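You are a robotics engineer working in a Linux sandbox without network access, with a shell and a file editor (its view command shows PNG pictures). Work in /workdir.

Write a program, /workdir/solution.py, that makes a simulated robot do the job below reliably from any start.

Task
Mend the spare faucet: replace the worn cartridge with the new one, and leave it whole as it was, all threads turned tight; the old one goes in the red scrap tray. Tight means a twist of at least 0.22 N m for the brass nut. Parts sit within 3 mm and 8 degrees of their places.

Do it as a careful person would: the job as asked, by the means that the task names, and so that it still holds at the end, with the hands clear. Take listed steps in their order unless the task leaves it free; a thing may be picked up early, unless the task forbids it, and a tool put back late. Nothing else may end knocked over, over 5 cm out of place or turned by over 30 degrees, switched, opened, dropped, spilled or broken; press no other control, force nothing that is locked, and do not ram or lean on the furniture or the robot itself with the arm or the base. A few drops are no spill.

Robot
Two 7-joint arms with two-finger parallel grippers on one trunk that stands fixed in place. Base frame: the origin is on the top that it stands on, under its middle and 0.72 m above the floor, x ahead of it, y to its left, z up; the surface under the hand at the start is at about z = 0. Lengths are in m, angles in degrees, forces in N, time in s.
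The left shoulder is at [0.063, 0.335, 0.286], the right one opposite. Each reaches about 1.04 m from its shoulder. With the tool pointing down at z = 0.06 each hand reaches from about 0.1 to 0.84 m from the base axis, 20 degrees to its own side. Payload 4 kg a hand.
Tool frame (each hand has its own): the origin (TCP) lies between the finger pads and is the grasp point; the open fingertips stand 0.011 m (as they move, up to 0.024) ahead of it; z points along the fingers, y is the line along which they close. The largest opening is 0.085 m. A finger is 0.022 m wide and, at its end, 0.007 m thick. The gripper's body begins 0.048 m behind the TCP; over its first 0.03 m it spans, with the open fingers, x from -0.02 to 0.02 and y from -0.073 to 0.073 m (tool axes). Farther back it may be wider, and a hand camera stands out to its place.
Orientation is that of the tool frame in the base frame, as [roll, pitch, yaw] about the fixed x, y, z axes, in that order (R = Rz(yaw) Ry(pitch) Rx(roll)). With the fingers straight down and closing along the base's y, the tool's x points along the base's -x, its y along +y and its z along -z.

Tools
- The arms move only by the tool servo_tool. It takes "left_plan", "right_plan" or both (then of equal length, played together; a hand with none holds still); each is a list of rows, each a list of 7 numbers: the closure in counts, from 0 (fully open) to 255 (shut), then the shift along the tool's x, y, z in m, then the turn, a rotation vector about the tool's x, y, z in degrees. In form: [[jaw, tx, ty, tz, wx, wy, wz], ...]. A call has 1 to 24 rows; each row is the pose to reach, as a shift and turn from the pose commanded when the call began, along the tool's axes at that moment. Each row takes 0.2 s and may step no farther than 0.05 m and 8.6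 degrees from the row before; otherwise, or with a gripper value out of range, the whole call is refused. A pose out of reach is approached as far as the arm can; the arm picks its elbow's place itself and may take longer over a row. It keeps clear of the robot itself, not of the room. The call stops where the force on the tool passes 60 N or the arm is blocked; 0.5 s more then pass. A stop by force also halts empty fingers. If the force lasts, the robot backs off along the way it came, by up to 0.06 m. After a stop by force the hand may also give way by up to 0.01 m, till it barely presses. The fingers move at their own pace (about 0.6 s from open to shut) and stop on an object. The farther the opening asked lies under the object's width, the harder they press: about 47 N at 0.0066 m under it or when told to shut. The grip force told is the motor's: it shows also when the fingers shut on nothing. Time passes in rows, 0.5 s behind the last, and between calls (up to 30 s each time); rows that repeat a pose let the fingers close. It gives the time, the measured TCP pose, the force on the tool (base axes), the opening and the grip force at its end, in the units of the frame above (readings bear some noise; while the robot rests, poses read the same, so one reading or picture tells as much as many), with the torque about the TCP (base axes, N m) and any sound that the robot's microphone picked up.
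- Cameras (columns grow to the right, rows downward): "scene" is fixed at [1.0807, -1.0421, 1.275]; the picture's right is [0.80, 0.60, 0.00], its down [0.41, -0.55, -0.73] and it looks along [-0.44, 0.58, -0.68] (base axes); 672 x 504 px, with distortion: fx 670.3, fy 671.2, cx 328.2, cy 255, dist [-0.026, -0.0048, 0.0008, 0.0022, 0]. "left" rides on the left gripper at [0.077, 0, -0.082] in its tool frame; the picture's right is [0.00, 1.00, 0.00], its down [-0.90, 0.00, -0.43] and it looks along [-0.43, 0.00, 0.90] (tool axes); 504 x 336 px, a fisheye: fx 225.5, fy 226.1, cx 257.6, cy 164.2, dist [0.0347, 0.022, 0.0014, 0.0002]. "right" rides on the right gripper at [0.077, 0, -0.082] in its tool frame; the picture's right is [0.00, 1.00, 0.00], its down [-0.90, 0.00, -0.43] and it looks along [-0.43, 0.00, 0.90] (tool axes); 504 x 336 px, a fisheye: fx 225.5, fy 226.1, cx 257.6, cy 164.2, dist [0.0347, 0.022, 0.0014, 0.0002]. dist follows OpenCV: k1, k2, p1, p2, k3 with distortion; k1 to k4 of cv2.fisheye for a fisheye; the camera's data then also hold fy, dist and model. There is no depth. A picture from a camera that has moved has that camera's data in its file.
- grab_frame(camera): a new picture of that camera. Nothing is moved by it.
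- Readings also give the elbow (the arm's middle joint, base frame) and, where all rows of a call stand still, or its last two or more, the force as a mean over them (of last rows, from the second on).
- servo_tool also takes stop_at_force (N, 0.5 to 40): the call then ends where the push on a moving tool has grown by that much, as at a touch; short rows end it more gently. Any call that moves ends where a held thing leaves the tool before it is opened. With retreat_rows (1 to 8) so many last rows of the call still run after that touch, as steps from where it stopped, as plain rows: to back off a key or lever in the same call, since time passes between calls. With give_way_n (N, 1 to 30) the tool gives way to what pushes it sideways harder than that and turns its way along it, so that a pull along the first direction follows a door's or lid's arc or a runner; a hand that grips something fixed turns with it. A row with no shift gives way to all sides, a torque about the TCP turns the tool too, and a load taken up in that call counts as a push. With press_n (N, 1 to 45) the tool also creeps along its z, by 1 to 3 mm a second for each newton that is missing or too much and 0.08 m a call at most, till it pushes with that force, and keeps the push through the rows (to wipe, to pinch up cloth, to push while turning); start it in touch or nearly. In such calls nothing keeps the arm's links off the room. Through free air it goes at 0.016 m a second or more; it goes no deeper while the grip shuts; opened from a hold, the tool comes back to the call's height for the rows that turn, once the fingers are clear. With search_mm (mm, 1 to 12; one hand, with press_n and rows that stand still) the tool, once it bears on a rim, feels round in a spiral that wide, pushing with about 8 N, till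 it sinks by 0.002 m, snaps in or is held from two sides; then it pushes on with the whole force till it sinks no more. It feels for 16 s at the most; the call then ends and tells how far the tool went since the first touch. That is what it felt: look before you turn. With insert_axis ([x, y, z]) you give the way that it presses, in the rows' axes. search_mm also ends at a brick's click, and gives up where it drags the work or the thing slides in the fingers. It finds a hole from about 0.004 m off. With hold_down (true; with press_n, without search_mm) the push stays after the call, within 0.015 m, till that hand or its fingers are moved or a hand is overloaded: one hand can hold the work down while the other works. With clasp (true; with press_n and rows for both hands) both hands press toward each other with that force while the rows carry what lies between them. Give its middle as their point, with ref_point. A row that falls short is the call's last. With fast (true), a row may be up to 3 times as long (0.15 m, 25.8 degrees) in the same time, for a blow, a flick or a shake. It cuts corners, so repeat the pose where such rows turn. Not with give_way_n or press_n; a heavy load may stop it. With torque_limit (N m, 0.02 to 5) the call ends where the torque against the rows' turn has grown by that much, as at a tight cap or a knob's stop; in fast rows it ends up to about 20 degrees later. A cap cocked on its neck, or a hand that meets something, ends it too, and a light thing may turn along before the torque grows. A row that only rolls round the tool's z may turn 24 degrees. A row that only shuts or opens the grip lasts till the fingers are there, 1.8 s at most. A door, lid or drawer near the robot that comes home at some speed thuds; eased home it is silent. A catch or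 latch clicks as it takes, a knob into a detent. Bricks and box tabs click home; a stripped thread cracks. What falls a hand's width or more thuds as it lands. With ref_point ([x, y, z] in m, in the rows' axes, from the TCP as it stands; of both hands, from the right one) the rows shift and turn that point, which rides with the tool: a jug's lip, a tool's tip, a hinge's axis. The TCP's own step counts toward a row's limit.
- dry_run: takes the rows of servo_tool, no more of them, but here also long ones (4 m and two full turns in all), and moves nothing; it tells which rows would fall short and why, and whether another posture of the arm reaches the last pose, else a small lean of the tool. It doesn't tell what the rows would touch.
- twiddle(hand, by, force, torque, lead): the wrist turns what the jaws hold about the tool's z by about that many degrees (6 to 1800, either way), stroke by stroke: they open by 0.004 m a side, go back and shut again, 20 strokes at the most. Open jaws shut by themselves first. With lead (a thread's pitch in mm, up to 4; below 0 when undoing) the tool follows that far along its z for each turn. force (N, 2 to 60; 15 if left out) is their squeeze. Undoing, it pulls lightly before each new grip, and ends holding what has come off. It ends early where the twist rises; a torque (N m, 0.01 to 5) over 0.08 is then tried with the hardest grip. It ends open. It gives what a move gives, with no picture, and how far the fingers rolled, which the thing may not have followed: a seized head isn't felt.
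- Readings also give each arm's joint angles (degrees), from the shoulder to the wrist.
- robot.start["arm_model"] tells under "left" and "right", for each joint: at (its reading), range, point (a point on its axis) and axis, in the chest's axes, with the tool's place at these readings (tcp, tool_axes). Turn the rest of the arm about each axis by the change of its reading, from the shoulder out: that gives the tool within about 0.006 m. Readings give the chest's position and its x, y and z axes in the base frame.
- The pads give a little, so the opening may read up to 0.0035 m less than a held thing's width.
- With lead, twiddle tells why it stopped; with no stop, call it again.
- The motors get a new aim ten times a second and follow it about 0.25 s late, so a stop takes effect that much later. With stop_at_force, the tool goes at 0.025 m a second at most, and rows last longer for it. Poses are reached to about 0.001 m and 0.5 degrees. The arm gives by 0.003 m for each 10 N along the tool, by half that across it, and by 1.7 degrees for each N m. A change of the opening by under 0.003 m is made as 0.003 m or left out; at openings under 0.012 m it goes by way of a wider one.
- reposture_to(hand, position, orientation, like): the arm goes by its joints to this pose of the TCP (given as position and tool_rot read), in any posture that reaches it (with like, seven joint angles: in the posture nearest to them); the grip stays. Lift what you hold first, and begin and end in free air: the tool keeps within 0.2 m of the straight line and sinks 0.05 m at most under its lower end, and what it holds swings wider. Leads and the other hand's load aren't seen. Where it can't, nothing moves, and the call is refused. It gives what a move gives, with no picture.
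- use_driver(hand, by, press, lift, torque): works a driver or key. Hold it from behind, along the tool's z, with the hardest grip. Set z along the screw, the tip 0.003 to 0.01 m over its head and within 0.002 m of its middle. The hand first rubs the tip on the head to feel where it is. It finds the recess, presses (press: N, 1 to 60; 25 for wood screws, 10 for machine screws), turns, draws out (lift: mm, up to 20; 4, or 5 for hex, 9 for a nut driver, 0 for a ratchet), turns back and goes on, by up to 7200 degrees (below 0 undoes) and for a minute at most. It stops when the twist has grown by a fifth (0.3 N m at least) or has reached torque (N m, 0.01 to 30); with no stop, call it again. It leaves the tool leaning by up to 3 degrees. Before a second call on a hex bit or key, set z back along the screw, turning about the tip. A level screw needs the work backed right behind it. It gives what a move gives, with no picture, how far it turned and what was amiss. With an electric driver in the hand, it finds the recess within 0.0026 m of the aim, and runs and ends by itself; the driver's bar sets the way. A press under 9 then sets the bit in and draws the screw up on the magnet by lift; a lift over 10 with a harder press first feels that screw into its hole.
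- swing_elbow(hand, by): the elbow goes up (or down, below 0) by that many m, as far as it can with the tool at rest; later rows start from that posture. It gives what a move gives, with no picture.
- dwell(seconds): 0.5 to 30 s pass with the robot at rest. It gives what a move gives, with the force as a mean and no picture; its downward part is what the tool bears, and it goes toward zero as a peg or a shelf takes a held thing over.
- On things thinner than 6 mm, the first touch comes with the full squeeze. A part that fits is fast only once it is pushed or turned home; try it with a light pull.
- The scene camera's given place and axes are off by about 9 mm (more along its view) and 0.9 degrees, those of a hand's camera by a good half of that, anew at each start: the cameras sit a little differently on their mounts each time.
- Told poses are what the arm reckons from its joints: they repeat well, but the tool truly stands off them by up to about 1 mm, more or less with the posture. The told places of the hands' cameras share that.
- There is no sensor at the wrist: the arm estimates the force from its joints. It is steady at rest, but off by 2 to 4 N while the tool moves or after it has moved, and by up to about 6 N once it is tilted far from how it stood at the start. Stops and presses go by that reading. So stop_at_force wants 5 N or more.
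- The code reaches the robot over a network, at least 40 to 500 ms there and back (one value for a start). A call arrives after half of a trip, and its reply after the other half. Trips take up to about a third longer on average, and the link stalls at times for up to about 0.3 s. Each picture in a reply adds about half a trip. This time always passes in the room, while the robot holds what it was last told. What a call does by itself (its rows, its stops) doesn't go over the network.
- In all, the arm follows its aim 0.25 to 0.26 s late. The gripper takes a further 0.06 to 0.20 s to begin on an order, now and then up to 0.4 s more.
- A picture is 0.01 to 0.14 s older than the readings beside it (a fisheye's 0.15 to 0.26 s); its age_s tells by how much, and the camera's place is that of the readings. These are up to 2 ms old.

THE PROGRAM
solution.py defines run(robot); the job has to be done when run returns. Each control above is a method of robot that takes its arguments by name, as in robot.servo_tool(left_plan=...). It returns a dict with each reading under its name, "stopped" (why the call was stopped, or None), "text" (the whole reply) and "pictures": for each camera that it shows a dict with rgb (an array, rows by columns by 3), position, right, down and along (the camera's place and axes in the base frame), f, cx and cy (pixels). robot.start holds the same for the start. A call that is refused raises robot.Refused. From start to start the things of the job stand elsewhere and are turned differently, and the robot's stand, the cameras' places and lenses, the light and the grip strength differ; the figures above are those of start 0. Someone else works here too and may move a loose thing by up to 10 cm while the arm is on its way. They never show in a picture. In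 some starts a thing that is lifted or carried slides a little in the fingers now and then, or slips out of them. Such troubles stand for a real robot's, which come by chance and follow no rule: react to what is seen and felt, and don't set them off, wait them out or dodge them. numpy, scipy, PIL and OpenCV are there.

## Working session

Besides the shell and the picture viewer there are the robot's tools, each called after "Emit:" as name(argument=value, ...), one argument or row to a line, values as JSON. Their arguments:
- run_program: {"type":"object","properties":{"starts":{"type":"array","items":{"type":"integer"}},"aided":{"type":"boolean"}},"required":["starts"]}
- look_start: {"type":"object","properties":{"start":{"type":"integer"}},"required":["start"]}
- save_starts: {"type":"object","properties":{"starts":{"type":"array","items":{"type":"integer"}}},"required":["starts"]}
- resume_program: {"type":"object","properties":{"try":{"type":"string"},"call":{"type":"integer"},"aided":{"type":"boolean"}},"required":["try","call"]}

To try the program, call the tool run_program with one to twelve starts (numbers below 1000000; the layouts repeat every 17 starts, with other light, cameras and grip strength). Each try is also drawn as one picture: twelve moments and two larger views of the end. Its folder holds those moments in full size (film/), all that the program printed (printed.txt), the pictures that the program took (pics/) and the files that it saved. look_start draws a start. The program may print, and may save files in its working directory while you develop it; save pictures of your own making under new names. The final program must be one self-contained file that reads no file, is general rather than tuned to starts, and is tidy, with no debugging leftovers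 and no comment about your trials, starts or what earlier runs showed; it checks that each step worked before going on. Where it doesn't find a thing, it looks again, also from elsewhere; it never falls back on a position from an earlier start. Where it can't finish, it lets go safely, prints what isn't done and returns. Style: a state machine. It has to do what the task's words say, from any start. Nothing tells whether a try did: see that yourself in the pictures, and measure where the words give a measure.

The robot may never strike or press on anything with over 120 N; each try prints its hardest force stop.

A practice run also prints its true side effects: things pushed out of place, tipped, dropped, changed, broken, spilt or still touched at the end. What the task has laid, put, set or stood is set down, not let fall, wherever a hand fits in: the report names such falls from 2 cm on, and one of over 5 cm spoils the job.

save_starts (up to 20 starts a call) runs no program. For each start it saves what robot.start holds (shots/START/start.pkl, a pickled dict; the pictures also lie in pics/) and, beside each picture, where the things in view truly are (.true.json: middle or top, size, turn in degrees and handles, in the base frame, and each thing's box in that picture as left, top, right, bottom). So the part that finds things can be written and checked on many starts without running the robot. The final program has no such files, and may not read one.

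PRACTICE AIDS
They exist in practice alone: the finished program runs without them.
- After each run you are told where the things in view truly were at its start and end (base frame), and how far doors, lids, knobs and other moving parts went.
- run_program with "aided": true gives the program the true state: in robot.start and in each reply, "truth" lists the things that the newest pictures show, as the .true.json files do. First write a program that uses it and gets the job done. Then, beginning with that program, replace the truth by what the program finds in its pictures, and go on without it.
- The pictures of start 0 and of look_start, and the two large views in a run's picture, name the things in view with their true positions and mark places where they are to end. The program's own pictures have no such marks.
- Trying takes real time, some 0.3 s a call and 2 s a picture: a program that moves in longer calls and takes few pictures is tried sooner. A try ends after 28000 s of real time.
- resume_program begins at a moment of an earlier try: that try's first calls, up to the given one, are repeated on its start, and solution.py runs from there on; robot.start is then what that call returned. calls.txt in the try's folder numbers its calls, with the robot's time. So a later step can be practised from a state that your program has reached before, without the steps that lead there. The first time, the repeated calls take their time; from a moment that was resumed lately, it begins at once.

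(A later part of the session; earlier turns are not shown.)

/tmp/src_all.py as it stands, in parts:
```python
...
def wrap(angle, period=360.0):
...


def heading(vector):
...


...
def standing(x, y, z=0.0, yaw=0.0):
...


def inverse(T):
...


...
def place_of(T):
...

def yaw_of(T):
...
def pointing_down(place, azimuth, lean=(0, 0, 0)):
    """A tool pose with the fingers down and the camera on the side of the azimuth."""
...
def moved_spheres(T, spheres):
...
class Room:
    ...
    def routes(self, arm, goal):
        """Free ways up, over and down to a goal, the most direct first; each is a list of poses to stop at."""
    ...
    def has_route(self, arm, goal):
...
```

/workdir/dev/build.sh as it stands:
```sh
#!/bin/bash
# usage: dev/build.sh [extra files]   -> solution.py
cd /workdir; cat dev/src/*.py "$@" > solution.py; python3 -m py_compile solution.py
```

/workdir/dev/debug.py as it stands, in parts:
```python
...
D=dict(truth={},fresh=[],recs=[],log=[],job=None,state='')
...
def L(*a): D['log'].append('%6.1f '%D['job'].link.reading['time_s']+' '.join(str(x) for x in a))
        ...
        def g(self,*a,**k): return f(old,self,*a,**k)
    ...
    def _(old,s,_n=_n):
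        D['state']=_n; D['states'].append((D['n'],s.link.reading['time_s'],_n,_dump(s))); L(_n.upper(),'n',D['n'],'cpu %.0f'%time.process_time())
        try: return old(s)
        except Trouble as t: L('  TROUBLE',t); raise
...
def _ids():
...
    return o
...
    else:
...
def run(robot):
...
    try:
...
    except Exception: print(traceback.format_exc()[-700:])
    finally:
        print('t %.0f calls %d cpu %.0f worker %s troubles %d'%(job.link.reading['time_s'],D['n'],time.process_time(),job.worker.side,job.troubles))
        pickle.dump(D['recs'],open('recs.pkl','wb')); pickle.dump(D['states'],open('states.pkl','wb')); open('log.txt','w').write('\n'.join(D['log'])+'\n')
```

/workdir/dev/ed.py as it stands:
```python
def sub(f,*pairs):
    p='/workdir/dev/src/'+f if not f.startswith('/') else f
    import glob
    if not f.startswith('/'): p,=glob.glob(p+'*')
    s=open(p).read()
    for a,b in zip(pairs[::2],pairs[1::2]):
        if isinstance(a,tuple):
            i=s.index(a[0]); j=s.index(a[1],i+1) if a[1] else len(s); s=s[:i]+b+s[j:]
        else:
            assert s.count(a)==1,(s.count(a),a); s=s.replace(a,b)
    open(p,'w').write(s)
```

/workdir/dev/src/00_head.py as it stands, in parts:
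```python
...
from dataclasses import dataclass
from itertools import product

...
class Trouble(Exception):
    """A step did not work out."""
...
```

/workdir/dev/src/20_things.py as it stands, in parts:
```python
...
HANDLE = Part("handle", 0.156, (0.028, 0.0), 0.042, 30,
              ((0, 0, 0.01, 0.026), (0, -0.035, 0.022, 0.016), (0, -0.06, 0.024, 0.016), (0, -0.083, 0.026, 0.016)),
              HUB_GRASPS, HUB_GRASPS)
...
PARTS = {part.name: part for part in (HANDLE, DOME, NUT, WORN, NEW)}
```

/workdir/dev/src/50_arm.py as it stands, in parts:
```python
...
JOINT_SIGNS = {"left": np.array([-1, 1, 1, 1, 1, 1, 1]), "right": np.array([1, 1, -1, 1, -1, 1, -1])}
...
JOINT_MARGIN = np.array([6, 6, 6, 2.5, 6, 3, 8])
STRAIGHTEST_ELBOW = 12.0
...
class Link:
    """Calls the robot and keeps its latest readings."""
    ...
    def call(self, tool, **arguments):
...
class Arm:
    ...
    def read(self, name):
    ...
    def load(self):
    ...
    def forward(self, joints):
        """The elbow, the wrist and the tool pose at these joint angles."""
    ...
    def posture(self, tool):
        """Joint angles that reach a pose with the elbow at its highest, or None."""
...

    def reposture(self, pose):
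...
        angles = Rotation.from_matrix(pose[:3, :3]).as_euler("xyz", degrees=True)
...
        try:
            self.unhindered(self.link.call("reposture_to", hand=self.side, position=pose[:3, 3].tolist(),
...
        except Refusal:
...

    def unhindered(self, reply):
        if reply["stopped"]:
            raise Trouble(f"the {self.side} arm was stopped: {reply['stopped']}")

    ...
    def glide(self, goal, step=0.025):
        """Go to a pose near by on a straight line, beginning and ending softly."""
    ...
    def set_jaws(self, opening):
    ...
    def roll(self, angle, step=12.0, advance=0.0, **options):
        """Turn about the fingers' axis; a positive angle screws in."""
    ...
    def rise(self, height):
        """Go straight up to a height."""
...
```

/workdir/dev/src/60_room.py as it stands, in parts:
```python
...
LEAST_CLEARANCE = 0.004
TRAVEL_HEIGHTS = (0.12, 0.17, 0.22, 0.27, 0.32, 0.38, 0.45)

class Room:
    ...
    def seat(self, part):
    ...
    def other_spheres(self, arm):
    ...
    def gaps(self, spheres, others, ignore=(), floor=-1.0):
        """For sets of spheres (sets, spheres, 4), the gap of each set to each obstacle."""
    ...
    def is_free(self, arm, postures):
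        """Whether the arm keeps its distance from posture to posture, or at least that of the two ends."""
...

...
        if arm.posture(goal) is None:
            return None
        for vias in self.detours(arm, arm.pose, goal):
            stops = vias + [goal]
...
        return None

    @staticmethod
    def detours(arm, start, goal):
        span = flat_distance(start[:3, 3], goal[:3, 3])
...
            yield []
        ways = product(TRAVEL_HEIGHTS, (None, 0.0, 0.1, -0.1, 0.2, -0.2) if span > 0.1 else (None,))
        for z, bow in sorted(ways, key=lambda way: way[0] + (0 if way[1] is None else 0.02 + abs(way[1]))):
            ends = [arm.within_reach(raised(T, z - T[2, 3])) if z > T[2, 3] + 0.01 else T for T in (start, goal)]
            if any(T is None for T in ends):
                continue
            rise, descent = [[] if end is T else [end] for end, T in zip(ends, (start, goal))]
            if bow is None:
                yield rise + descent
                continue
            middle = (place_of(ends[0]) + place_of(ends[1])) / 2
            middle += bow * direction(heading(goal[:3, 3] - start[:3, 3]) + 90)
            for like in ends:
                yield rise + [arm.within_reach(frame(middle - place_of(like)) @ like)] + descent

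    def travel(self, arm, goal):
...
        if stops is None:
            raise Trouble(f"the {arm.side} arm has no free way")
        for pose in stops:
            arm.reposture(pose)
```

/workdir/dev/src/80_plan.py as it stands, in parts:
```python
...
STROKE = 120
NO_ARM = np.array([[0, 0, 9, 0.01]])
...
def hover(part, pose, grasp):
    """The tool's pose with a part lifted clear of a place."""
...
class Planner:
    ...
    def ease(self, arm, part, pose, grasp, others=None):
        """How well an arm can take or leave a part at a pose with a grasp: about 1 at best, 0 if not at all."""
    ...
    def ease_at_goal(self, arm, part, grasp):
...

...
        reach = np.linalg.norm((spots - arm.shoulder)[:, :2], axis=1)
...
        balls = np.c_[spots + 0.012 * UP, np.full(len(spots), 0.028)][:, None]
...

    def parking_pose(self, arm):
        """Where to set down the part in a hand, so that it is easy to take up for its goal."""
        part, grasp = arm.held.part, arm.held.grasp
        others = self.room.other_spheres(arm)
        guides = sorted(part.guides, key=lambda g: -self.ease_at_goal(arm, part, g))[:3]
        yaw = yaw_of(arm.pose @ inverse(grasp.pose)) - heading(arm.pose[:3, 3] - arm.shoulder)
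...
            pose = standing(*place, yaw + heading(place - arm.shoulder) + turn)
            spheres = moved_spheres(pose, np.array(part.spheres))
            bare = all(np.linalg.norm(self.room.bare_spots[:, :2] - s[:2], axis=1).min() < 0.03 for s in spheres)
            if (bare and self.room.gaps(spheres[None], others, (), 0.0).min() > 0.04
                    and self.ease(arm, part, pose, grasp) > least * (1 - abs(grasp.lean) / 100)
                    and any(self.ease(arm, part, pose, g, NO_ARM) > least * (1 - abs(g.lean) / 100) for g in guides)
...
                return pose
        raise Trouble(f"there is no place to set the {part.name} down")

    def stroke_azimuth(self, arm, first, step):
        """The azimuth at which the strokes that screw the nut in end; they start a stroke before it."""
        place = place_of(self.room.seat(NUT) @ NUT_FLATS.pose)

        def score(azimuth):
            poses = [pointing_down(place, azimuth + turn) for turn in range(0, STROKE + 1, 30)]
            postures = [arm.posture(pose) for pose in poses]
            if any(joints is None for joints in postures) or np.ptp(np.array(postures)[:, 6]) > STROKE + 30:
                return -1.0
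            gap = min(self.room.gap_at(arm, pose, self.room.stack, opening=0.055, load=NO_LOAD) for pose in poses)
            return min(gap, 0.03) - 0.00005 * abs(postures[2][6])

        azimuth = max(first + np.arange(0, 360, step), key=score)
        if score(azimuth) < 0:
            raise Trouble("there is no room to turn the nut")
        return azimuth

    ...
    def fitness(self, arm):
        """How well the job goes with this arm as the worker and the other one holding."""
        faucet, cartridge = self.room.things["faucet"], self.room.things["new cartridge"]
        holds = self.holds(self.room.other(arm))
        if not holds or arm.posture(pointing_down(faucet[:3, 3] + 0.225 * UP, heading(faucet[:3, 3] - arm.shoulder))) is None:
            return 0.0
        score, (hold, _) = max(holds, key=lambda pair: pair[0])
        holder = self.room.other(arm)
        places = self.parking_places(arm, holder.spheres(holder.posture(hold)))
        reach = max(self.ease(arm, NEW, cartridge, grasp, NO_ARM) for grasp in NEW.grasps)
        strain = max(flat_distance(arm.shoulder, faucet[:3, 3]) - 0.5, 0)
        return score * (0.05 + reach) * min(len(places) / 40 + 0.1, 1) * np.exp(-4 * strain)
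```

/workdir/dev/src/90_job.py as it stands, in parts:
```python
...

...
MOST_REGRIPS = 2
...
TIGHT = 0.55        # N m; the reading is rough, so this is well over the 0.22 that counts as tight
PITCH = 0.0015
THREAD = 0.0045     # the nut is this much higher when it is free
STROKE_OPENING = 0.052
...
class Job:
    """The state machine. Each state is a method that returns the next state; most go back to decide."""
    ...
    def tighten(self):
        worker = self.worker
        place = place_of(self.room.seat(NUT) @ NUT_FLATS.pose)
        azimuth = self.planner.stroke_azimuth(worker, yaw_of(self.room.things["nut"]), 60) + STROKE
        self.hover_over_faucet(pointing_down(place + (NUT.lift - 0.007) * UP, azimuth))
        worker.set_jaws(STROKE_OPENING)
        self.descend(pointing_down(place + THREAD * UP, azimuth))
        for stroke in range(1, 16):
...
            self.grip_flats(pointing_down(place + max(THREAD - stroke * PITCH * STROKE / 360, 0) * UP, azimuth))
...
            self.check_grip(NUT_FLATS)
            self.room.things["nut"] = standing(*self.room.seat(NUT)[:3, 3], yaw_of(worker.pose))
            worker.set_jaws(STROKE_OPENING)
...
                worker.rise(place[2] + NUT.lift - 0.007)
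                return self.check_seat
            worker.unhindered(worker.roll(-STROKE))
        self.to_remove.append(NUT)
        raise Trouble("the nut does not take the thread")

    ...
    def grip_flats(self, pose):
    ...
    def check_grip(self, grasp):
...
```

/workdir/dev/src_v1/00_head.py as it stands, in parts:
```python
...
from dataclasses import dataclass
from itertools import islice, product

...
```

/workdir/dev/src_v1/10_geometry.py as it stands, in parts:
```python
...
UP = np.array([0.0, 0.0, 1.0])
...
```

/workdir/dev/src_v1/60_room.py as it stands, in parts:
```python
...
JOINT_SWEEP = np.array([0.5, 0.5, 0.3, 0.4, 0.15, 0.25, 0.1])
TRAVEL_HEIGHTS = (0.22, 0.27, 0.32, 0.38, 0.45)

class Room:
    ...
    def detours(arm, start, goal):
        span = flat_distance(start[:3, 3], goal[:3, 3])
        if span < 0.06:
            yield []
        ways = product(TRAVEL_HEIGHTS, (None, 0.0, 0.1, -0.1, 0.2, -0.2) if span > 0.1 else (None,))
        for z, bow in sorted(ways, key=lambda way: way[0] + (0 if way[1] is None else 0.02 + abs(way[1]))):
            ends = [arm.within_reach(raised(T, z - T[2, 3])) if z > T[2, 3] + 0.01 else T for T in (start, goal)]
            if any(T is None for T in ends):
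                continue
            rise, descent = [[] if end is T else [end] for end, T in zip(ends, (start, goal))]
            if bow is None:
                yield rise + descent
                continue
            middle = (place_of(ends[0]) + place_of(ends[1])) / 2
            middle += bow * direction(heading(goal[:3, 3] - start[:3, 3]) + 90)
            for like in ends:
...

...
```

```bash
cd /workdir; cat > /tmp/e.py <<'E'
import sys; sys.path.insert(0,'/workdir/dev')
from ed import sub
sub('50_',('    def reposture(self, pose):','    def unhindered'),'''    def reposture(self, pose):
        """Go to a pose with all joints turning evenly; where the robot turns that down, glide along the same way."""
        angles = Rotation.from_matrix(pose[:3, :3]).as_euler("xyz", degrees=True)
        start, goal = self.joints, self.posture(pose)
        try:
            self.unhindered(self.link.call("reposture_to", hand=self.side, position=pose[:3, 3].tolist(),
                                           orientation=angles.tolist(), like=(goal * JOINT_SIGNS[self.side]).tolist()))
        except Refusal:
            for joints in np.linspace(start, goal, 2 + int(np.abs((goal - start) * JOINT_SWEEP).max() / 6))[1:]:
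                self.glide(self.forward(joints)[2])

''','JOINT_MARGIN =','JOINT_SWEEP = np.array([0.5, 0.5, 0.3, 0.4, 0.15, 0.25, 0.1])     # cm that the arm moves for a degree, roughly\nJOINT_MARGIN =')
sub('60_','JOINT_SWEEP = np.array([0.5, 0.5, 0.3, 0.4, 0.15, 0.25, 0.1])\n','',
'TRAVEL_HEIGHTS = (0.22,','TRAVEL_HEIGHTS = (0.12, 0.17, 0.22,',
('    def routes(self, arm, goal):','    @staticmethod'),'''    def route(self, arm, goal):
        """The most direct free way to a goal, as the poses to stop at; None if there is none."""
        if arm.posture(goal) is None:
            return None
        for vias in self.detours(arm, arm.pose, goal):
            stops = vias + [goal]
            if all(T is not None for T in vias) and self.is_free(arm, [arm.joints] + [arm.posture(T) for T in stops]):
                return stops
        return None

''',
('    def travel(self, arm, goal):',None),'''    def travel(self, arm, goal):
        stops = self.route(arm, goal)
        if stops is None:
            raise Trouble(f"the {arm.side} arm has no free way")
        for pose in stops:
            arm.reposture(pose)
''','''        if span < 0.06:
            yield []
''','''        if span < 0.06 or min(start[2, 3], goal[2, 3]) > 0.085:
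            yield []
''')
import re,glob
for f in glob.glob('/workdir/dev/src/[78]*.py'):
    s=open(f).read().replace('has_route(','route('); open(f,'w').write(s)
sub('00_','from itertools import islice, product','from itertools import product')
sub('80_',('    def parking_places(','    def stroke_azimuth'),'''    def parking_places(self, arm, others):
        """Places on the bare table with room round them, each with what it costs to go there from the faucet."""
        spots = self.room.bare_spots[::3]
        reach = np.linalg.norm((spots - arm.shoulder)[:, :2], axis=1)
        costs = np.linalg.norm(spots - place_of(self.room.things["faucet"]), axis=1) + 0.5 * np.abs(reach - 0.42)
        balls = np.c_[spots + 0.012 * UP, np.full(len(spots), 0.028)][:, None]
        kept = (self.room.gaps(balls, others, (), 0.0).min(axis=1) > 0.05) & (reach > 0.27) & (reach < 0.66)
        return list(zip(costs[kept], spots[kept]))

    def parking_pose(self, arm):
        """Where to set down the part in a hand, so that it is easy to take up for its goal."""
        part, grasp = arm.held.part, arm.held.grasp
        others = self.room.other_spheres(arm)
        guides = sorted(part.guides, key=lambda g: -self.ease_at_goal(arm, part, g))[:3]
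        yaw = yaw_of(arm.pose @ inverse(grasp.pose)) - heading(arm.pose[:3, 3] - arm.shoulder)
        choices = sorted(product(self.parking_places(arm, others), range(-135, 181, 45)),
                         key=lambda choice: choice[0][0] + abs(choice[1]) / 1000)
        for least, ((_, place), turn) in product((0.7, 0.3), choices[:1200]):
            pose = standing(*place, yaw + heading(place - arm.shoulder) + turn)
            spheres = moved_spheres(pose, np.array(part.spheres))
            bare = all(np.linalg.norm(self.room.bare_spots[:, :2] - s[:2], axis=1).min() < 0.03 for s in spheres)
            if (bare and self.room.gaps(spheres[None], others, (), 0.0).min() > 0.04
                    and self.ease(arm, part, pose, grasp) > least * (1 - abs(grasp.lean) / 100)
                    and any(self.ease(arm, part, pose, g, NO_ARM) > least * (1 - abs(g.lean) / 100) for g in guides)
                    and self.room.route(arm, hover(part, pose, grasp))):
                return pose
        raise Trouble(f"there is no place to set the {part.name} down")

''','self.parking_places(arm, HANDLE, holder','self.parking_places(arm, holder')
sub('90_','MOST_TROUBLES = 1','MOST_TROUBLES = 6',
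('        for stroke in range(1, 16):','        self.to_remove.append(NUT)'),'''        for stroke in range(1, 16):
            azimuth += wrap(yaw_of(self.room.things["nut"]) - azimuth, 60)
            self.grip_flats(pointing_down(place + max(THREAD - stroke * PITCH * STROKE / 360, 0) * UP, azimuth))
            is_tight = (worker.roll(STROKE, advance=PITCH * STROKE / 360, torque_limit=TIGHT)["stopped"]
                        and worker.roll(20, 2, torque_limit=TIGHT)["stopped"])
            self.check_grip(NUT_FLATS)
            self.room.things["nut"] = standing(*self.room.seat(NUT)[:3, 3], yaw_of(worker.pose))
            worker.set_jaws(STROKE_OPENING)
            if is_tight:
                worker.rise(place[2] + NUT.lift - 0.007)
                return self.check_seat
            worker.unhindered(worker.roll(-STROKE))
''')
sub('/workdir/dev/debug.py',"D['state']=_n; L(","D['state']=_n; D['states'].append((D['n'],s.link.reading['time_s'],_n,_dump(s))); L(",
('def run(robot):',None),'''import io,os
def _ids():
    o={'part '+n:p for n,p in PARTS.items()}
    for n,p in PARTS.items():
        for a in('grasps','guides'): o.update({'%s %s %d'%(n,a,i):g for i,g in enumerate(getattr(p,a))})
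    return o
IDS=_ids(); REV={id(v):k for k,v in IDS.items()}
def _dump(job):
    f=io.BytesIO(); p=pickle.Pickler(f)
    p.persistent_id=lambda o: 'link' if o is job.link else 'class '+o.__name__ if o in CLS_ID.get(id(o),()) else REV.get(id(o))
    p.dump((job,D['truth'])); return f.getvalue()
CLS_ID={id(c):(c,) for c in list(globals().values()) if isinstance(c,type) and c.__module__==Job.__module__}
def _load(data,link):
    u=pickle.Unpickler(io.BytesIO(data)); u.persistent_load=lambda k: link if k=='link' else globals()[k[6:]] if k.startswith('class ') else IDS[k]
    return u.load()
def start(robot):
    D.update(truth={},fresh=[],recs=[],log=[],n=0,states=[]); t=robot.start['time_s']
    if t==0: job=Job(robot); first=None
    else:
        run_name=open('/workdir/dev/resume.txt').read().strip(); link=Link(robot)
        link.reading={**pickle.load(open('/workdir/shots/0/start.pkl','rb')),**robot.start}
        n,_,name,data=[x for x in pickle.load(open('/workdir/runs/%s/states.pkl'%run_name,'rb')) if abs(x[1]-t)<0.06][0]
        job,D['truth']=_load(data,link); D['n']=n; first=name
        fresh=Job(link.robot) if 'arm_model' in robot.start else None
    D['job']=job; return job,first
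def run(robot):
    job,first=start(robot)
    try:
        if 'experiment' in globals(): experiment(job)
        elif first: job.survey=getattr(job,first); job.run()
        else: job.run()
    except Exception: print(traceback.format_exc()[-700:])
    finally:
        print('t %.0f calls %d cpu %.0f worker %s troubles %d'%(job.link.reading['time_s'],D['n'],time.process_time(),job.worker.side,job.troubles))
        pickle.dump(D['recs'],open('recs.pkl','wb')); pickle.dump(D['states'],open('states.pkl','wb')); open('log.txt','w').write('\\n'.join(D['log'])+'\\n')
''',"L(_n.upper(),'cpu","L(_n.upper(),'n',D['n'],'cpu")
sub('/workdir/dev/debug.py',"        fresh=Job(link.robot) if 'arm_model' in robot.start else None\n","",
"elif first: job.survey=getattr(job,first); job.run()","elif first: _s=Job.survey; Job.survey=getattr(Job,first); job.run()")
E
python3 /tmp/e.py; dev/build.sh dev/debug.py; ls shots | head -3; cat > dev/lg.sh <<'E'
#!/bin/bash
# usage: lg.sh run-prefix [pattern]
for d in /workdir/runs/$1*; do echo "== $(basename $d)"; grep -E "${2:-   top |sits_|locate|TROUBLE|False|REFUSED|thud|calibrate}" $d/log.txt | cut -c1-${3:-150}; done
E
chmod +x dev/lg.sh
```

```text
0
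1
10
```

Emit:
run_program(
  starts=[136,141,144,145],
  aided=true,
)

```text
start 136: the program ran to its end; ended at 654 s after 296 calls; force stops 0; side effects: fct body is still touched; fct nut is still touched; picture: runs/038_start136/film.png
truly, at the start (base frame, m): spare faucet body middle [0.559, -0.135, 0.066], turned -25.0 degrees; new cartridge middle [0.165, -0.122, 0.045], turned 6.0 degrees; chrome dome middle [0.576, -0.098, 0.143], turned -25.0 degrees; chrome handle middle [0.561, -0.13, 0.173], turned -25.0 degrees; fct scrap top [0.343, -0.167, 0.004], turned 87.0 degrees; faucet leaflet middle [0.364, 0.235, 0.133], turned -20.0 degrees; red scrap tray middle [0.343, -0.167, 0.018], turned 87.0 degrees
truly, at the end (base frame, m): spare faucet body middle [0.565, -0.14, 0.066], turned -26.0 degrees; new cartridge middle [0.165, -0.122, 0.045], turned 6.0 degrees; brass nut middle [0.582, -0.104, 0.14], turned 102.0 degrees; chrome dome middle [0.321, 0.01, 0.011], turned 3.0 degrees; chrome handle middle [0.445, -0.316, 0.017], turned -44.0 degrees; worn cartridge middle [0.583, -0.105, 0.129], turned -26.0 degrees; fct scrap top [0.343, -0.167, 0.004], turned 87.0 degrees; red scrap tray middle [0.343, -0.167, 0.018], turned 87.0 degrees; faucet leaflet middle [0.364, 0.235, 0.133], turned -20.0 degrees; white spares tray middle [0.164, -0.123, 0.006], turned 6.0 degrees
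truly, parts that move: first nail slides from 0 (shut) to 17 (open) mm: 0 at the start, 0 to 0 on the way, 0 at the end
take_off: the faucet is not in its place
pull_off: the faucet is not in its place
unscrew: the jaws are 40.1 mm apart, not 35.6 mm
unscrew: the jaws are 40.1 mm apart, not 35.6 mm
unscrew: the jaws are 40.1 mm apart, not 35.6 mm
unscrew: the jaws are 40.1 mm apart, not 35.6 mm
t 654 calls 296 cpu 9 worker right troubles 6

start 141: the program ran to its end; ended at 202 s after 84 calls; force stops 0; side effects: fct body is still touched; picture: runs/038_start141/film.png
truly, at the start (base frame, m): spare faucet body middle [0.692, -0.097, 0.066], turned 35.0 degrees; new cartridge middle [0.232, -0.127, 0.045], turned -3.0 degrees; chrome dome middle [0.669, -0.064, 0.143], turned 35.0 degrees; chrome handle middle [0.689, -0.093, 0.173], turned 35.0 degrees; fct scrap top [0.411, -0.035, 0.004], turned 170.0 degrees; faucet leaflet middle [0.489, 0.236, 0.133], turned -1.0 degrees
truly, at the end (base frame, m): spare faucet body middle [0.694, -0.099, 0.066], turned 35.0 degrees; new cartridge middle [0.232, -0.127, 0.045], turned -3.0 degrees; brass nut middle [0.671, -0.066, 0.135], turned 35.0 degrees; chrome dome middle [0.459, -0.227, 0.011], turned -16.0 degrees; chrome handle middle [0.56, -0.191, 0.017], turned 30.0 degrees; worn cartridge middle [0.672, -0.065, 0.129], turned 35.0 degrees; fct scrap top [0.411, -0.035, 0.004], turned 170.0 degrees; red scrap tray middle [0.411, -0.035, 0.018], turned 170.0 degrees; white spares tray middle [0.23, -0.127, 0.006], turned -3.0 degrees; faucet leaflet middle [0.489, 0.236, 0.133], turned -1.0 degrees
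park: the right arm was stopped: stopped in row 4 (right hand): the held thing left the tool; the commanded pose is now the measured one
t 202 calls 84 cpu 5 worker right troubles 1

start 144: the program ran to its end; ended at 870 s after 254 calls; force stops 0; side effects: fct body is still touched; picture: runs/038_start144/film.png
truly, at the start (base frame, m): spare faucet body middle [0.617, -0.032, 0.066], turned 6.0 degrees; new cartridge middle [0.204, -0.12, 0.045], turned -2.0 degrees; chrome dome middle [0.613, 0.008, 0.143], turned 6.0 degrees; chrome handle middle [0.617, -0.027, 0.173], turned 6.0 degrees; fct scrap top [0.338, -0.174, 0.004], turned -91.0 degrees; faucet leaflet middle [0.484, 0.227, 0.133], turned -3.0 degrees; red scrap tray middle [0.338, -0.174, 0.018], turned -91.0 degrees; white spares tray middle [0.202, -0.12, 0.006], turned -2.0 degrees
truly, at the end (base frame, m): spare faucet body middle [0.619, -0.031, 0.066], turned 6.0 degrees; new cartridge middle [0.204, -0.12, 0.045], turned -2.0 degrees; brass nut middle [0.615, 0.009, 0.135], turned 6.0 degrees; chrome dome middle [-0.02, -0.249, 0.011], turned -18.0 degrees; chrome handle middle [0.442, -0.017, 0.017], turned 39.0 degrees; worn cartridge middle [0.616, 0.009, 0.129], turned 6.0 degrees; fct scrap top [0.338, -0.174, 0.004], turned -91.0 degrees; faucet leaflet middle [0.484, 0.227, 0.133], turned -3.0 degrees; white spares tray middle [0.202, -0.12, 0.006], turned -2.0 degrees; red scrap tray middle [0.338, -0.174, 0.018], turned -91.0 degrees; lighting board middle [-0.365, -0.015, 0.047], turned -90.0 degrees; blue lead middle [-0.443, -0.245, 0.015]
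truly, parts that move: first nail slides from 0 (shut) to 17 (open) mm: 0 at the start, 0 to 0 on the way, 0 at the end
choose_worker: the faucet cannot be measured
choose_worker: the faucet cannot be measured
choose_worker: the faucet cannot be measured
choose_worker: the faucet cannot be measured
park: there is no place to set the handle down
park: the left arm was stopped: stopped in row 5 (left hand): the held thing left the tool; the commanded pose is now the measured one
t 870 calls 253 cpu 105 worker left troubles 6

start 145: the program ran to its end; ended at 715 s after 304 calls; force stops 0; side effects: none; picture: runs/038_start145/film.png
truly, at the start (base frame, m): spare faucet body middle [0.266, -0.196, 0.066], turned -67.0 degrees; new cartridge middle [0.186, 0.199, 0.045], turned -120.0 degrees; chrome dome middle [0.303, -0.18, 0.143], turned -67.0 degrees; chrome handle middle [0.27, -0.194, 0.173], turned -67.0 degrees; fct scrap top [0.186, 0.023, 0.004], turned -161.0 degrees; faucet leaflet middle [0.565, -0.052, 0.133], turned -96.0 degrees
truly, at the end (base frame, m): spare faucet body middle [0.267, -0.198, 0.066], turned -67.0 degrees; new cartridge middle [0.186, 0.199, 0.045], turned -120.0 degrees; brass nut middle [0.459, -0.422, 0.011], turned -112.0 degrees; chrome dome middle [0.35, -0.402, 0.011], turned -113.0 degrees; chrome handle middle [0.395, -0.315, 0.017], turned -97.0 degrees; worn cartridge middle [0.194, 0.031, 0.045], turned 18.0 degrees; fct scrap top [0.186, 0.023, 0.004], turned -161.0 degrees; white spares tray middle [0.187, 0.2, 0.006], turned -120.0 degrees; red scrap tray middle [0.186, 0.023, 0.018], turned -161.0 degrees
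fetch: the new cartridge is not found
look_again: the new cartridge is not found
look_again: the new cartridge is not found
look_again: the new cartridge is not found
look_again: the new cartridge is not found
look_again: the new cartridge is not found
t 715 calls 304 cpu 9 worker right troubles 6
```

```bash
cd /workdir; ls; wc -l dev/src/*.py dev/*.py; cat dev/build.sh dev/lg.sh; ls runs 2>/dev/null | tail -20
```

```text
__pycache__
dev
pics
runs
shots
solution.py
start0
    20 dev/src/00_head.py
    66 dev/src/10_geometry.py
    49 dev/src/15_solids.py
    49 dev/src/18_hand.py
   125 dev/src/20_things.py
   106 dev/src/30_view.py
    85 dev/src/35_search.py
   118 dev/src/40_fit.py
   223 dev/src/50_arm.py
   112 dev/src/60_room.py
   198 dev/src/70_eyes.py
   179 dev/src/80_plan.py
   401 dev/src/90_job.py
    55 dev/base.py
    98 dev/debug.py
    11 dev/ed.py
    41 dev/exp_collect.py
    11 dev/exp_j7.py
   247 dev/exp_job.py
    12 dev/exp_repo.py
    22 dev/exp_side.py
    52 dev/fitdev.py
    35 dev/kin.py
    34 dev/lay.py
    19 dev/mont.py
    46 dev/recs.py
    39 dev/tools.py
    25 dev/vw.py
  2478 total
#!/bin/bash
# usage: dev/build.sh [extra files]   -> solution.py
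cd /workdir; cat dev/src/*.py "$@" > solution.py; python3 -m py_compile solution.py
#!/bin/bash
# usage: lg.sh run-prefix [pattern]
for d in /workdir/runs/$1*; do echo "== $(basename $d)"; grep -E "${2:-   top |sits_|locate|TROUBLE|False|REFUSED|thud|calibrate}" $d/log.txt | cut -c1-${3:-150}; done
032_start138
032_start139
032_start141
032_start142
032_start143
032_start144
032_start145
033_start138
034_start138
034_start142
035_start136
035_start138
035_start142
035_start143
036_start136
037_start136
038_start136
038_start141
038_start144
038_start145
```

```bash
cd /workdir; cat dev/src/00_head.py dev/src/10_geometry.py dev/src/15_solids.py dev/src/18_hand.py dev/src/20_things.py
```

```text
"""Replace the cartridge of the spare faucet.

One arm works from above while the other holds the faucet's board down.
The program is a state machine; see Job.
"""
from dataclasses import dataclass
from itertools import product

import cv2
import numpy as np
from scipy.spatial import ConvexHull
from scipy.spatial.transform import Rotation


class Trouble(Exception):
    """A step did not work out."""


class Refusal(Trouble):
    """The robot turned a call down and did not move."""


# ---------------------------------------------------------------- geometry

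UP = np.array([0.0, 0.0, 1.0])


def wrap(angle, period=360.0):
    return (angle + period / 2) % period - period / 2


def heading(vector):
    return float(np.degrees(np.arctan2(vector[1], vector[0])))


def direction(azimuth):
    a = np.radians(azimuth)
    return np.array([np.cos(a), np.sin(a), 0.0])


def flat_distance(a, b):
    return float(np.hypot(a[0] - b[0], a[1] - b[1]))


def frame(shift=(0, 0, 0), turn=(0, 0, 0)):
    """The 4 x 4 transform of a shift and a rotation vector in degrees."""
    T = np.eye(4)
    T[:3, :3] = cv2.Rodrigues(np.radians(np.asarray(turn, float)))[0]
    T[:3, 3] = shift
    return T


def standing(x, y, z=0.0, yaw=0.0):
    return frame((x, y, z), (0, 0, yaw))


def inverse(T):
    result = np.eye(4)
    result[:3, :3] = T[:3, :3].T
    result[:3, 3] = -T[:3, :3].T @ T[:3, 3]
    return result


def apply(T, points):
    return np.asarray(points) @ T[:3, :3].T + T[:3, 3]


def place_of(T):
    return T[:3, 3].copy()


def yaw_of(T):
    return heading(T[:2, 0])


def turn_of(T):
    return Rotation.from_matrix(T[:3, :3]).as_rotvec(degrees=True)


def raised(T, height):
    return frame((0, 0, height)) @ T


def pointing_down(place, azimuth, lean=(0, 0, 0)):
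    """A tool pose with the fingers down and the camera on the side of the azimuth."""
    return frame(place, lean) @ frame(turn=(0, 0, azimuth)) @ np.diag([1.0, -1.0, -1.0, 1.0])


# ---------------------------------------------------------------- solids and their edges

def circle(radius, z, count=32, start=0.0):
    return np.array([radius * direction(a) + z * UP for a in start + np.arange(count) * 360 / count])


def turned(*profile, count=32):
    """The corners of a round piece with these (radius, height) along its side."""
    return np.concatenate([circle(radius, z, count) for radius, z in profile])


def cuboid(xs, ys, zs):
    return np.array(list(product(xs, ys, zs)))


class Solid:
    """A convex piece of a thing. Its colour tells it from what lies behind it; chrome has none."""

    def __init__(self, corners, colour=None, spacing=0.003, shows=True):
        self.corners, self.colour, self.shows = corners, colour, shows
        hull = ConvexHull(corners)
        self.planes = np.unique(hull.equations.round(6), axis=0)
        marks = []
        for face, k in product(range(len(hull.simplices)), range(3)):
            normals = hull.equations[[face, hull.neighbors[face, k]], :3]
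            if hull.neighbors[face, k] > face and normals[0] @ normals[1] < 0.9999:
                a, b = corners[np.delete(hull.simplices[face], k)]
                count = int(np.ceil(np.linalg.norm(b - a) / spacing))
                marks += [(a + (b - a) * (i + 0.5) / count, (b - a) / count, *normals) for i in range(count)]
        self.marks = np.array(marks)

    def edges(self, eye):
        """Points on the edges that face an eye, with their steps along the edge, the way out, and which are outline."""
        points, steps, first, second = self.marks.transpose(1, 0, 2)
        front = [np.sum((eye - points) * normals, axis=1) > 0 for normals in (first, second)]
        outline = front[0] != front[1]
        crease = front[0] & front[1] & (np.sum(first * second, axis=1) < 0.6)
        shown = outline | crease
        return points[shown], steps[shown], (first + second)[shown], outline[shown]

    def hides(self, points, eye):
        near = points @ self.planes[:, :3].T + self.planes[:, 3] + 0.0002
        far = self.planes[:, :3] @ eye + self.planes[:, 3]
        crossing = near / (near - far + 1e-12)
        enters = np.where((near > 0) & (far < 0), crossing, 0).max(axis=1)
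        leaves = np.where((near < 0) & (far > 0), crossing, 1).min(axis=1)
        return (enters < leaves) & ~np.any((near > 0) & (far > 0), axis=1)


# ---------------------------------------------------------------- the hand's shape

WIDEST = 0.085
HALF_PAD = 0.011


def beads(start, end, radius, count):
    """Spheres (x, y, z, radius) along a line."""
    return np.c_[np.linspace(start, end, count), np.full(count, radius)]


def moved_spheres(T, spheres):
    return np.c_[apply(T, spheres[:, :3]), spheres[:, 3]]


def fingertip_reach(opening):
    return 0.0225 - 0.0115 * (opening / WIDEST) ** 3


def hand_spheres(opening):
    """Spheres that cover the hand and its camera, in the tool frame."""
    half, tip = opening / 2, fingertip_reach(opening)
    spheres = [(0, 0, -0.07, 0.03), (0, 0, -0.11, 0.042), (-0.045, 0, -0.092, 0.026),
               (0.084, 0, -0.09, 0.02), (0.055, 0, -0.107, 0.014)]
    spheres += [(0, 0, z, 0.046) for z in (-0.15, -0.19, -0.23, -0.27)]
    for side in (1, -1):
        spheres += [(0, side * (half + 0.002), tip - 0.011, 0.012), (0, side * (half + 0.004), tip - 0.03, 0.014),
                    (0, side * (half + 0.012), tip - 0.048, 0.019), (0, side * (0.036 + half / 2), -0.068, 0.021),
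                    (0.062, side * 0.026, -0.152, 0.024)]
    return np.array(spheres)


def finger_corners(opening):
    """The fingers as their own camera sees them: convex bodies in the tool frame."""
    half, tip = opening / 2, fingertip_reach(opening)
    pad = cuboid((-0.012, 0.012), (half - 0.0008, half + 0.009), (tip - 0.04, tip + 0.001))
    knuckle = np.r_[cuboid((-0.014, 0.014), (half + 0.003, half + 0.019), (tip - 0.018, tip - 0.04)),
                    cuboid((-0.02, 0.02), (half + 0.002, half + 0.02), (tip - 0.048,))]
    link = np.r_[cuboid((-0.02, 0.02), (half + 0.002, half + 0.03), (tip - 0.046,)),
                 cuboid((-0.02, 0.02), (0.006, 0.085), (-0.058,))]
    palm = cuboid((-0.03, 0.024), (-0.05, 0.05), (-0.05, -0.058))
    return [palm] + [body * (1, side, 1) for body in (pad, knuckle, link) for side in (1, -1)]


def sphere_corners(spheres):
    ball = turned((0, -1.05), (0.75, -0.75), (1.08, 0), (0.75, 0.75), (0, 1.05), count=8)
    return [centre + radius * ball for centre, radius in zip(spheres[:, :3], spheres[:, 3])]


# ---------------------------------------------------------------- the things
# Each has its origin under its middle (faucet and handle: under the column's axis).
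# Spout, lever and the leaflet's face point along -y; the cartridge's key points along +x.

BOARD_TOP = 0.034
TRAY_FLOOR = 0.004
LEAFLET_SHEET = frame((0, -0.0965, 0), (60, 0, 0))


def block(centre, size, placed=np.eye(4)):
    """An obstacle: a box as (pose, half sizes, rounding)."""
    return placed @ frame(centre), np.array(size) / 2, 0.0


def rod(start, end, radius):
    """An obstacle: a rod with round ends, in the same form as a block."""
    axis = np.subtract(end, start, dtype=float)
    T = frame(np.add(start, end) / 2)
    T[:3, :3] = Rotation.align_vectors([axis], [UP])[0].as_matrix()
    return T, np.array([0, 0, np.linalg.norm(axis) / 2]), radius


def walls(length, width, height):
    return [block((side * length / 2, 0, height / 2), (0.004, width, height)) for side in (1, -1)] + \
           [block((0, side * width / 2, height / 2), (length, 0.004, height)) for side in (1, -1)]


BULK = {
    "faucet": [block((0, -0.04, BOARD_TOP / 2), (0.16, 0.2, BOARD_TOP)), rod((0, 0, 0.03), (0, 0, 0.11), 0.027),
               rod((0, 0, 0.072), (0, -0.117, 0.092), 0.014)],
    "handle": [block((0, 0, 0.015), (0.04, 0.04, 0.03)), block((0, -0.05, 0.028), (0.02, 0.085, 0.014))],
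    "dome": [block((0, 0, 0.011), (0.046, 0.046, 0.022))],
    "nut": [block((0, 0, 0.011), (0.038, 0.038, 0.022))],
    "new cartridge": [rod((0, 0, 0.018), (0, 0, 0.064), 0.018)],
    "worn cartridge": [rod((0, 0, 0.018), (0, 0, 0.064), 0.018)],
    "white tray": walls(0.098, 0.098, 0.012),
    "red tray": walls(0.148, 0.118, 0.035),
    "leaflet": [block((0, 0.153, -0.004), (0.43, 0.31, 0.016), LEAFLET_SHEET), block((0, 0.04, 0.06), (0.42, 0.12, 0.12))],
}

# Surfaces above the table that a part can lie on: thing, middle, half sizes, height.
SHELVES = (("faucet", (0, -0.04), (0.08, 0.1), BOARD_TOP), ("red tray", (0, 0), (0.075, 0.06), TRAY_FLOOR),
           ("white tray", (0, 0), (0.05, 0.05), TRAY_FLOOR))


def disc(radius, z):
    return Solid(turned((radius, z), (radius, z + 0.0001)))


def cartridge(colour):
    return [Solid(turned((0.017, 0.003), (0.017, 0.0378)), colour), Solid(turned((0.0122, 0.0378), (0.0122, 0.0585))),
            Solid(cuboid((-0.0048, 0.0048), (-0.0048, 0.0048), (0.0585, 0.0828))),
            Solid(cuboid((0.016, 0.019), (-0.003, 0.003), (0.0035, 0.0335)))]


# Upright chrome mirrors the table, so such walls hide what is behind them but show no edges.
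SHAPES = {
    "faucet": [Solid(cuboid((-0.08, 0.08), (-0.14, 0.06), (0, BOARD_TOP)), "wood", 0.006),
               Solid(turned((0.0305, BOARD_TOP), (0.0305, 0.039))),
               Solid(turned((0.0255, BOARD_TOP), (0.0255, 0.132)), shows=False),
               Solid(apply(frame((0, 0, 0.0715), (80, 0, 0)), turned((0.0115, 0), (0.0115, 0.1275), count=16)))],
    "handle": [Solid(turned((0.021, 0), (0.021, 0.023)), shows=False), disc(0.0188, 0.0275),
               Solid(np.r_[cuboid((-0.009, 0.009), (-0.018,), (0.0215, 0.0265)),
                           cuboid((-0.009, 0.009), (-0.09,), (0.029, 0.034))])],
    "dome": [Solid(turned((0.025, 0), (0.025, 0.013)), shows=False),
             Solid(turned((0.0232, 0.019), (0.015, 0.0235))), disc(0.0115, 0.0235)],
    "nut": [Solid(turned((0.02, 0), (0.02, 0.01)), "brass"),
            Solid(np.r_[circle(0.0207, 0.01, 6, 30), circle(0.0207, 0.0228, 6, 30)], "brass"), disc(0.013, 0.0228)],
    "new cartridge": cartridge("blue"),
    "worn cartridge": cartridge(None),
    "red tray": [Solid(cuboid((-0.075, 0.075), (-0.06, 0.06), (0, 0.035)), "red", 0.006)],
}


@dataclass(frozen=True, eq=False)
class Grasp:
    pose: np.ndarray    # of the tool, in the part's frame
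    width: float        # between the jaws
    lean: float         # of the hand from the part's axis, toward the camera's side


ALL_ROUND = range(0, 360, 30)
LEANS = (0, 10, -10, 20, -20, -32, 32, -45)


def grasps(tip, width, azimuths=ALL_ROUND, leans=LEANS):
    """Grasps with the pads on the part's axis and the fingertips this far above its foot."""
    result = []
    for lean, azimuth in product(leans, azimuths):
        middle = tip + HALF_PAD * np.abs(direction(lean)).sum()
        pad = pointing_down((0, 0, middle), azimuth, lean * direction(azimuth + 90))
        result.append(Grasp(pad @ frame((0, 0, HALF_PAD - fingertip_reach(width))), width, lean))
    return result


@dataclass(frozen=True, eq=False)
class Part:
    """A part of the faucet."""
    name: str
    seat: float         # height of its foot when it is home
    top: tuple          # where its top is felt: height above its foot, and the jaws' opening
    lift: float         # from its seat to where it is clear of the faucet
    pull: float         # the force that it may take to pull it off
    spheres: tuple      # cover it while it is carried
    grasps: list        # to take it off or move it
    guides: list        # to put it in


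HUB_GRASPS = (grasps(0.002, 0.042, (75, 90, 105, -75, -90, -105)) + grasps(0.002, 0.042, (60, 120), (0, 20, 32))
              + grasps(0.002, 0.042, (-60, -120), (0, -20, -32, -45)))
HANDLE = Part("handle", 0.156, (0.028, 0.0), 0.042, 30,
              ((0, 0, 0.01, 0.026), (0, -0.035, 0.022, 0.016), (0, -0.06, 0.024, 0.016), (0, -0.083, 0.026, 0.016)),
              HUB_GRASPS, HUB_GRASPS)
DOME_GRASPS = grasps(0.002, 0.05)
DOME = Part("dome", 0.132, (0.022, 0.026), 0.06, 22, ((0, 0, 0.012, 0.028),), DOME_GRASPS, DOME_GRASPS)
NUT_GRASPS = grasps(0.0055, 0.0405, range(30, 360, 60))
NUT = Part("nut", 0.124, (0.022, 0.029), 0.068, 0, ((0, 0, 0.012, 0.025),), NUT_GRASPS, NUT_GRASPS)
NUT_FLATS, = grasps(0.0125, 0.0356, (0,), (0,))
NECK_GRASPS = grasps(0.046, 0.024)
STEM_GRASPS = grasps(0.0625, 0.01, range(0, 360, 90), LEANS[:7])
WORN, NEW = (Part(name, 0.088, (0.082, 0.0), 0.064, 22, ((0, 0, 0.01, 0.022), (0, 0, 0.035, 0.02)), NECK_GRASPS, guides)
             for name, guides in (("worn cartridge", NECK_GRASPS), ("new cartridge", STEM_GRASPS)))
PARTS = {part.name: part for part in (HANDLE, DOME, NUT, WORN, NEW)}
```

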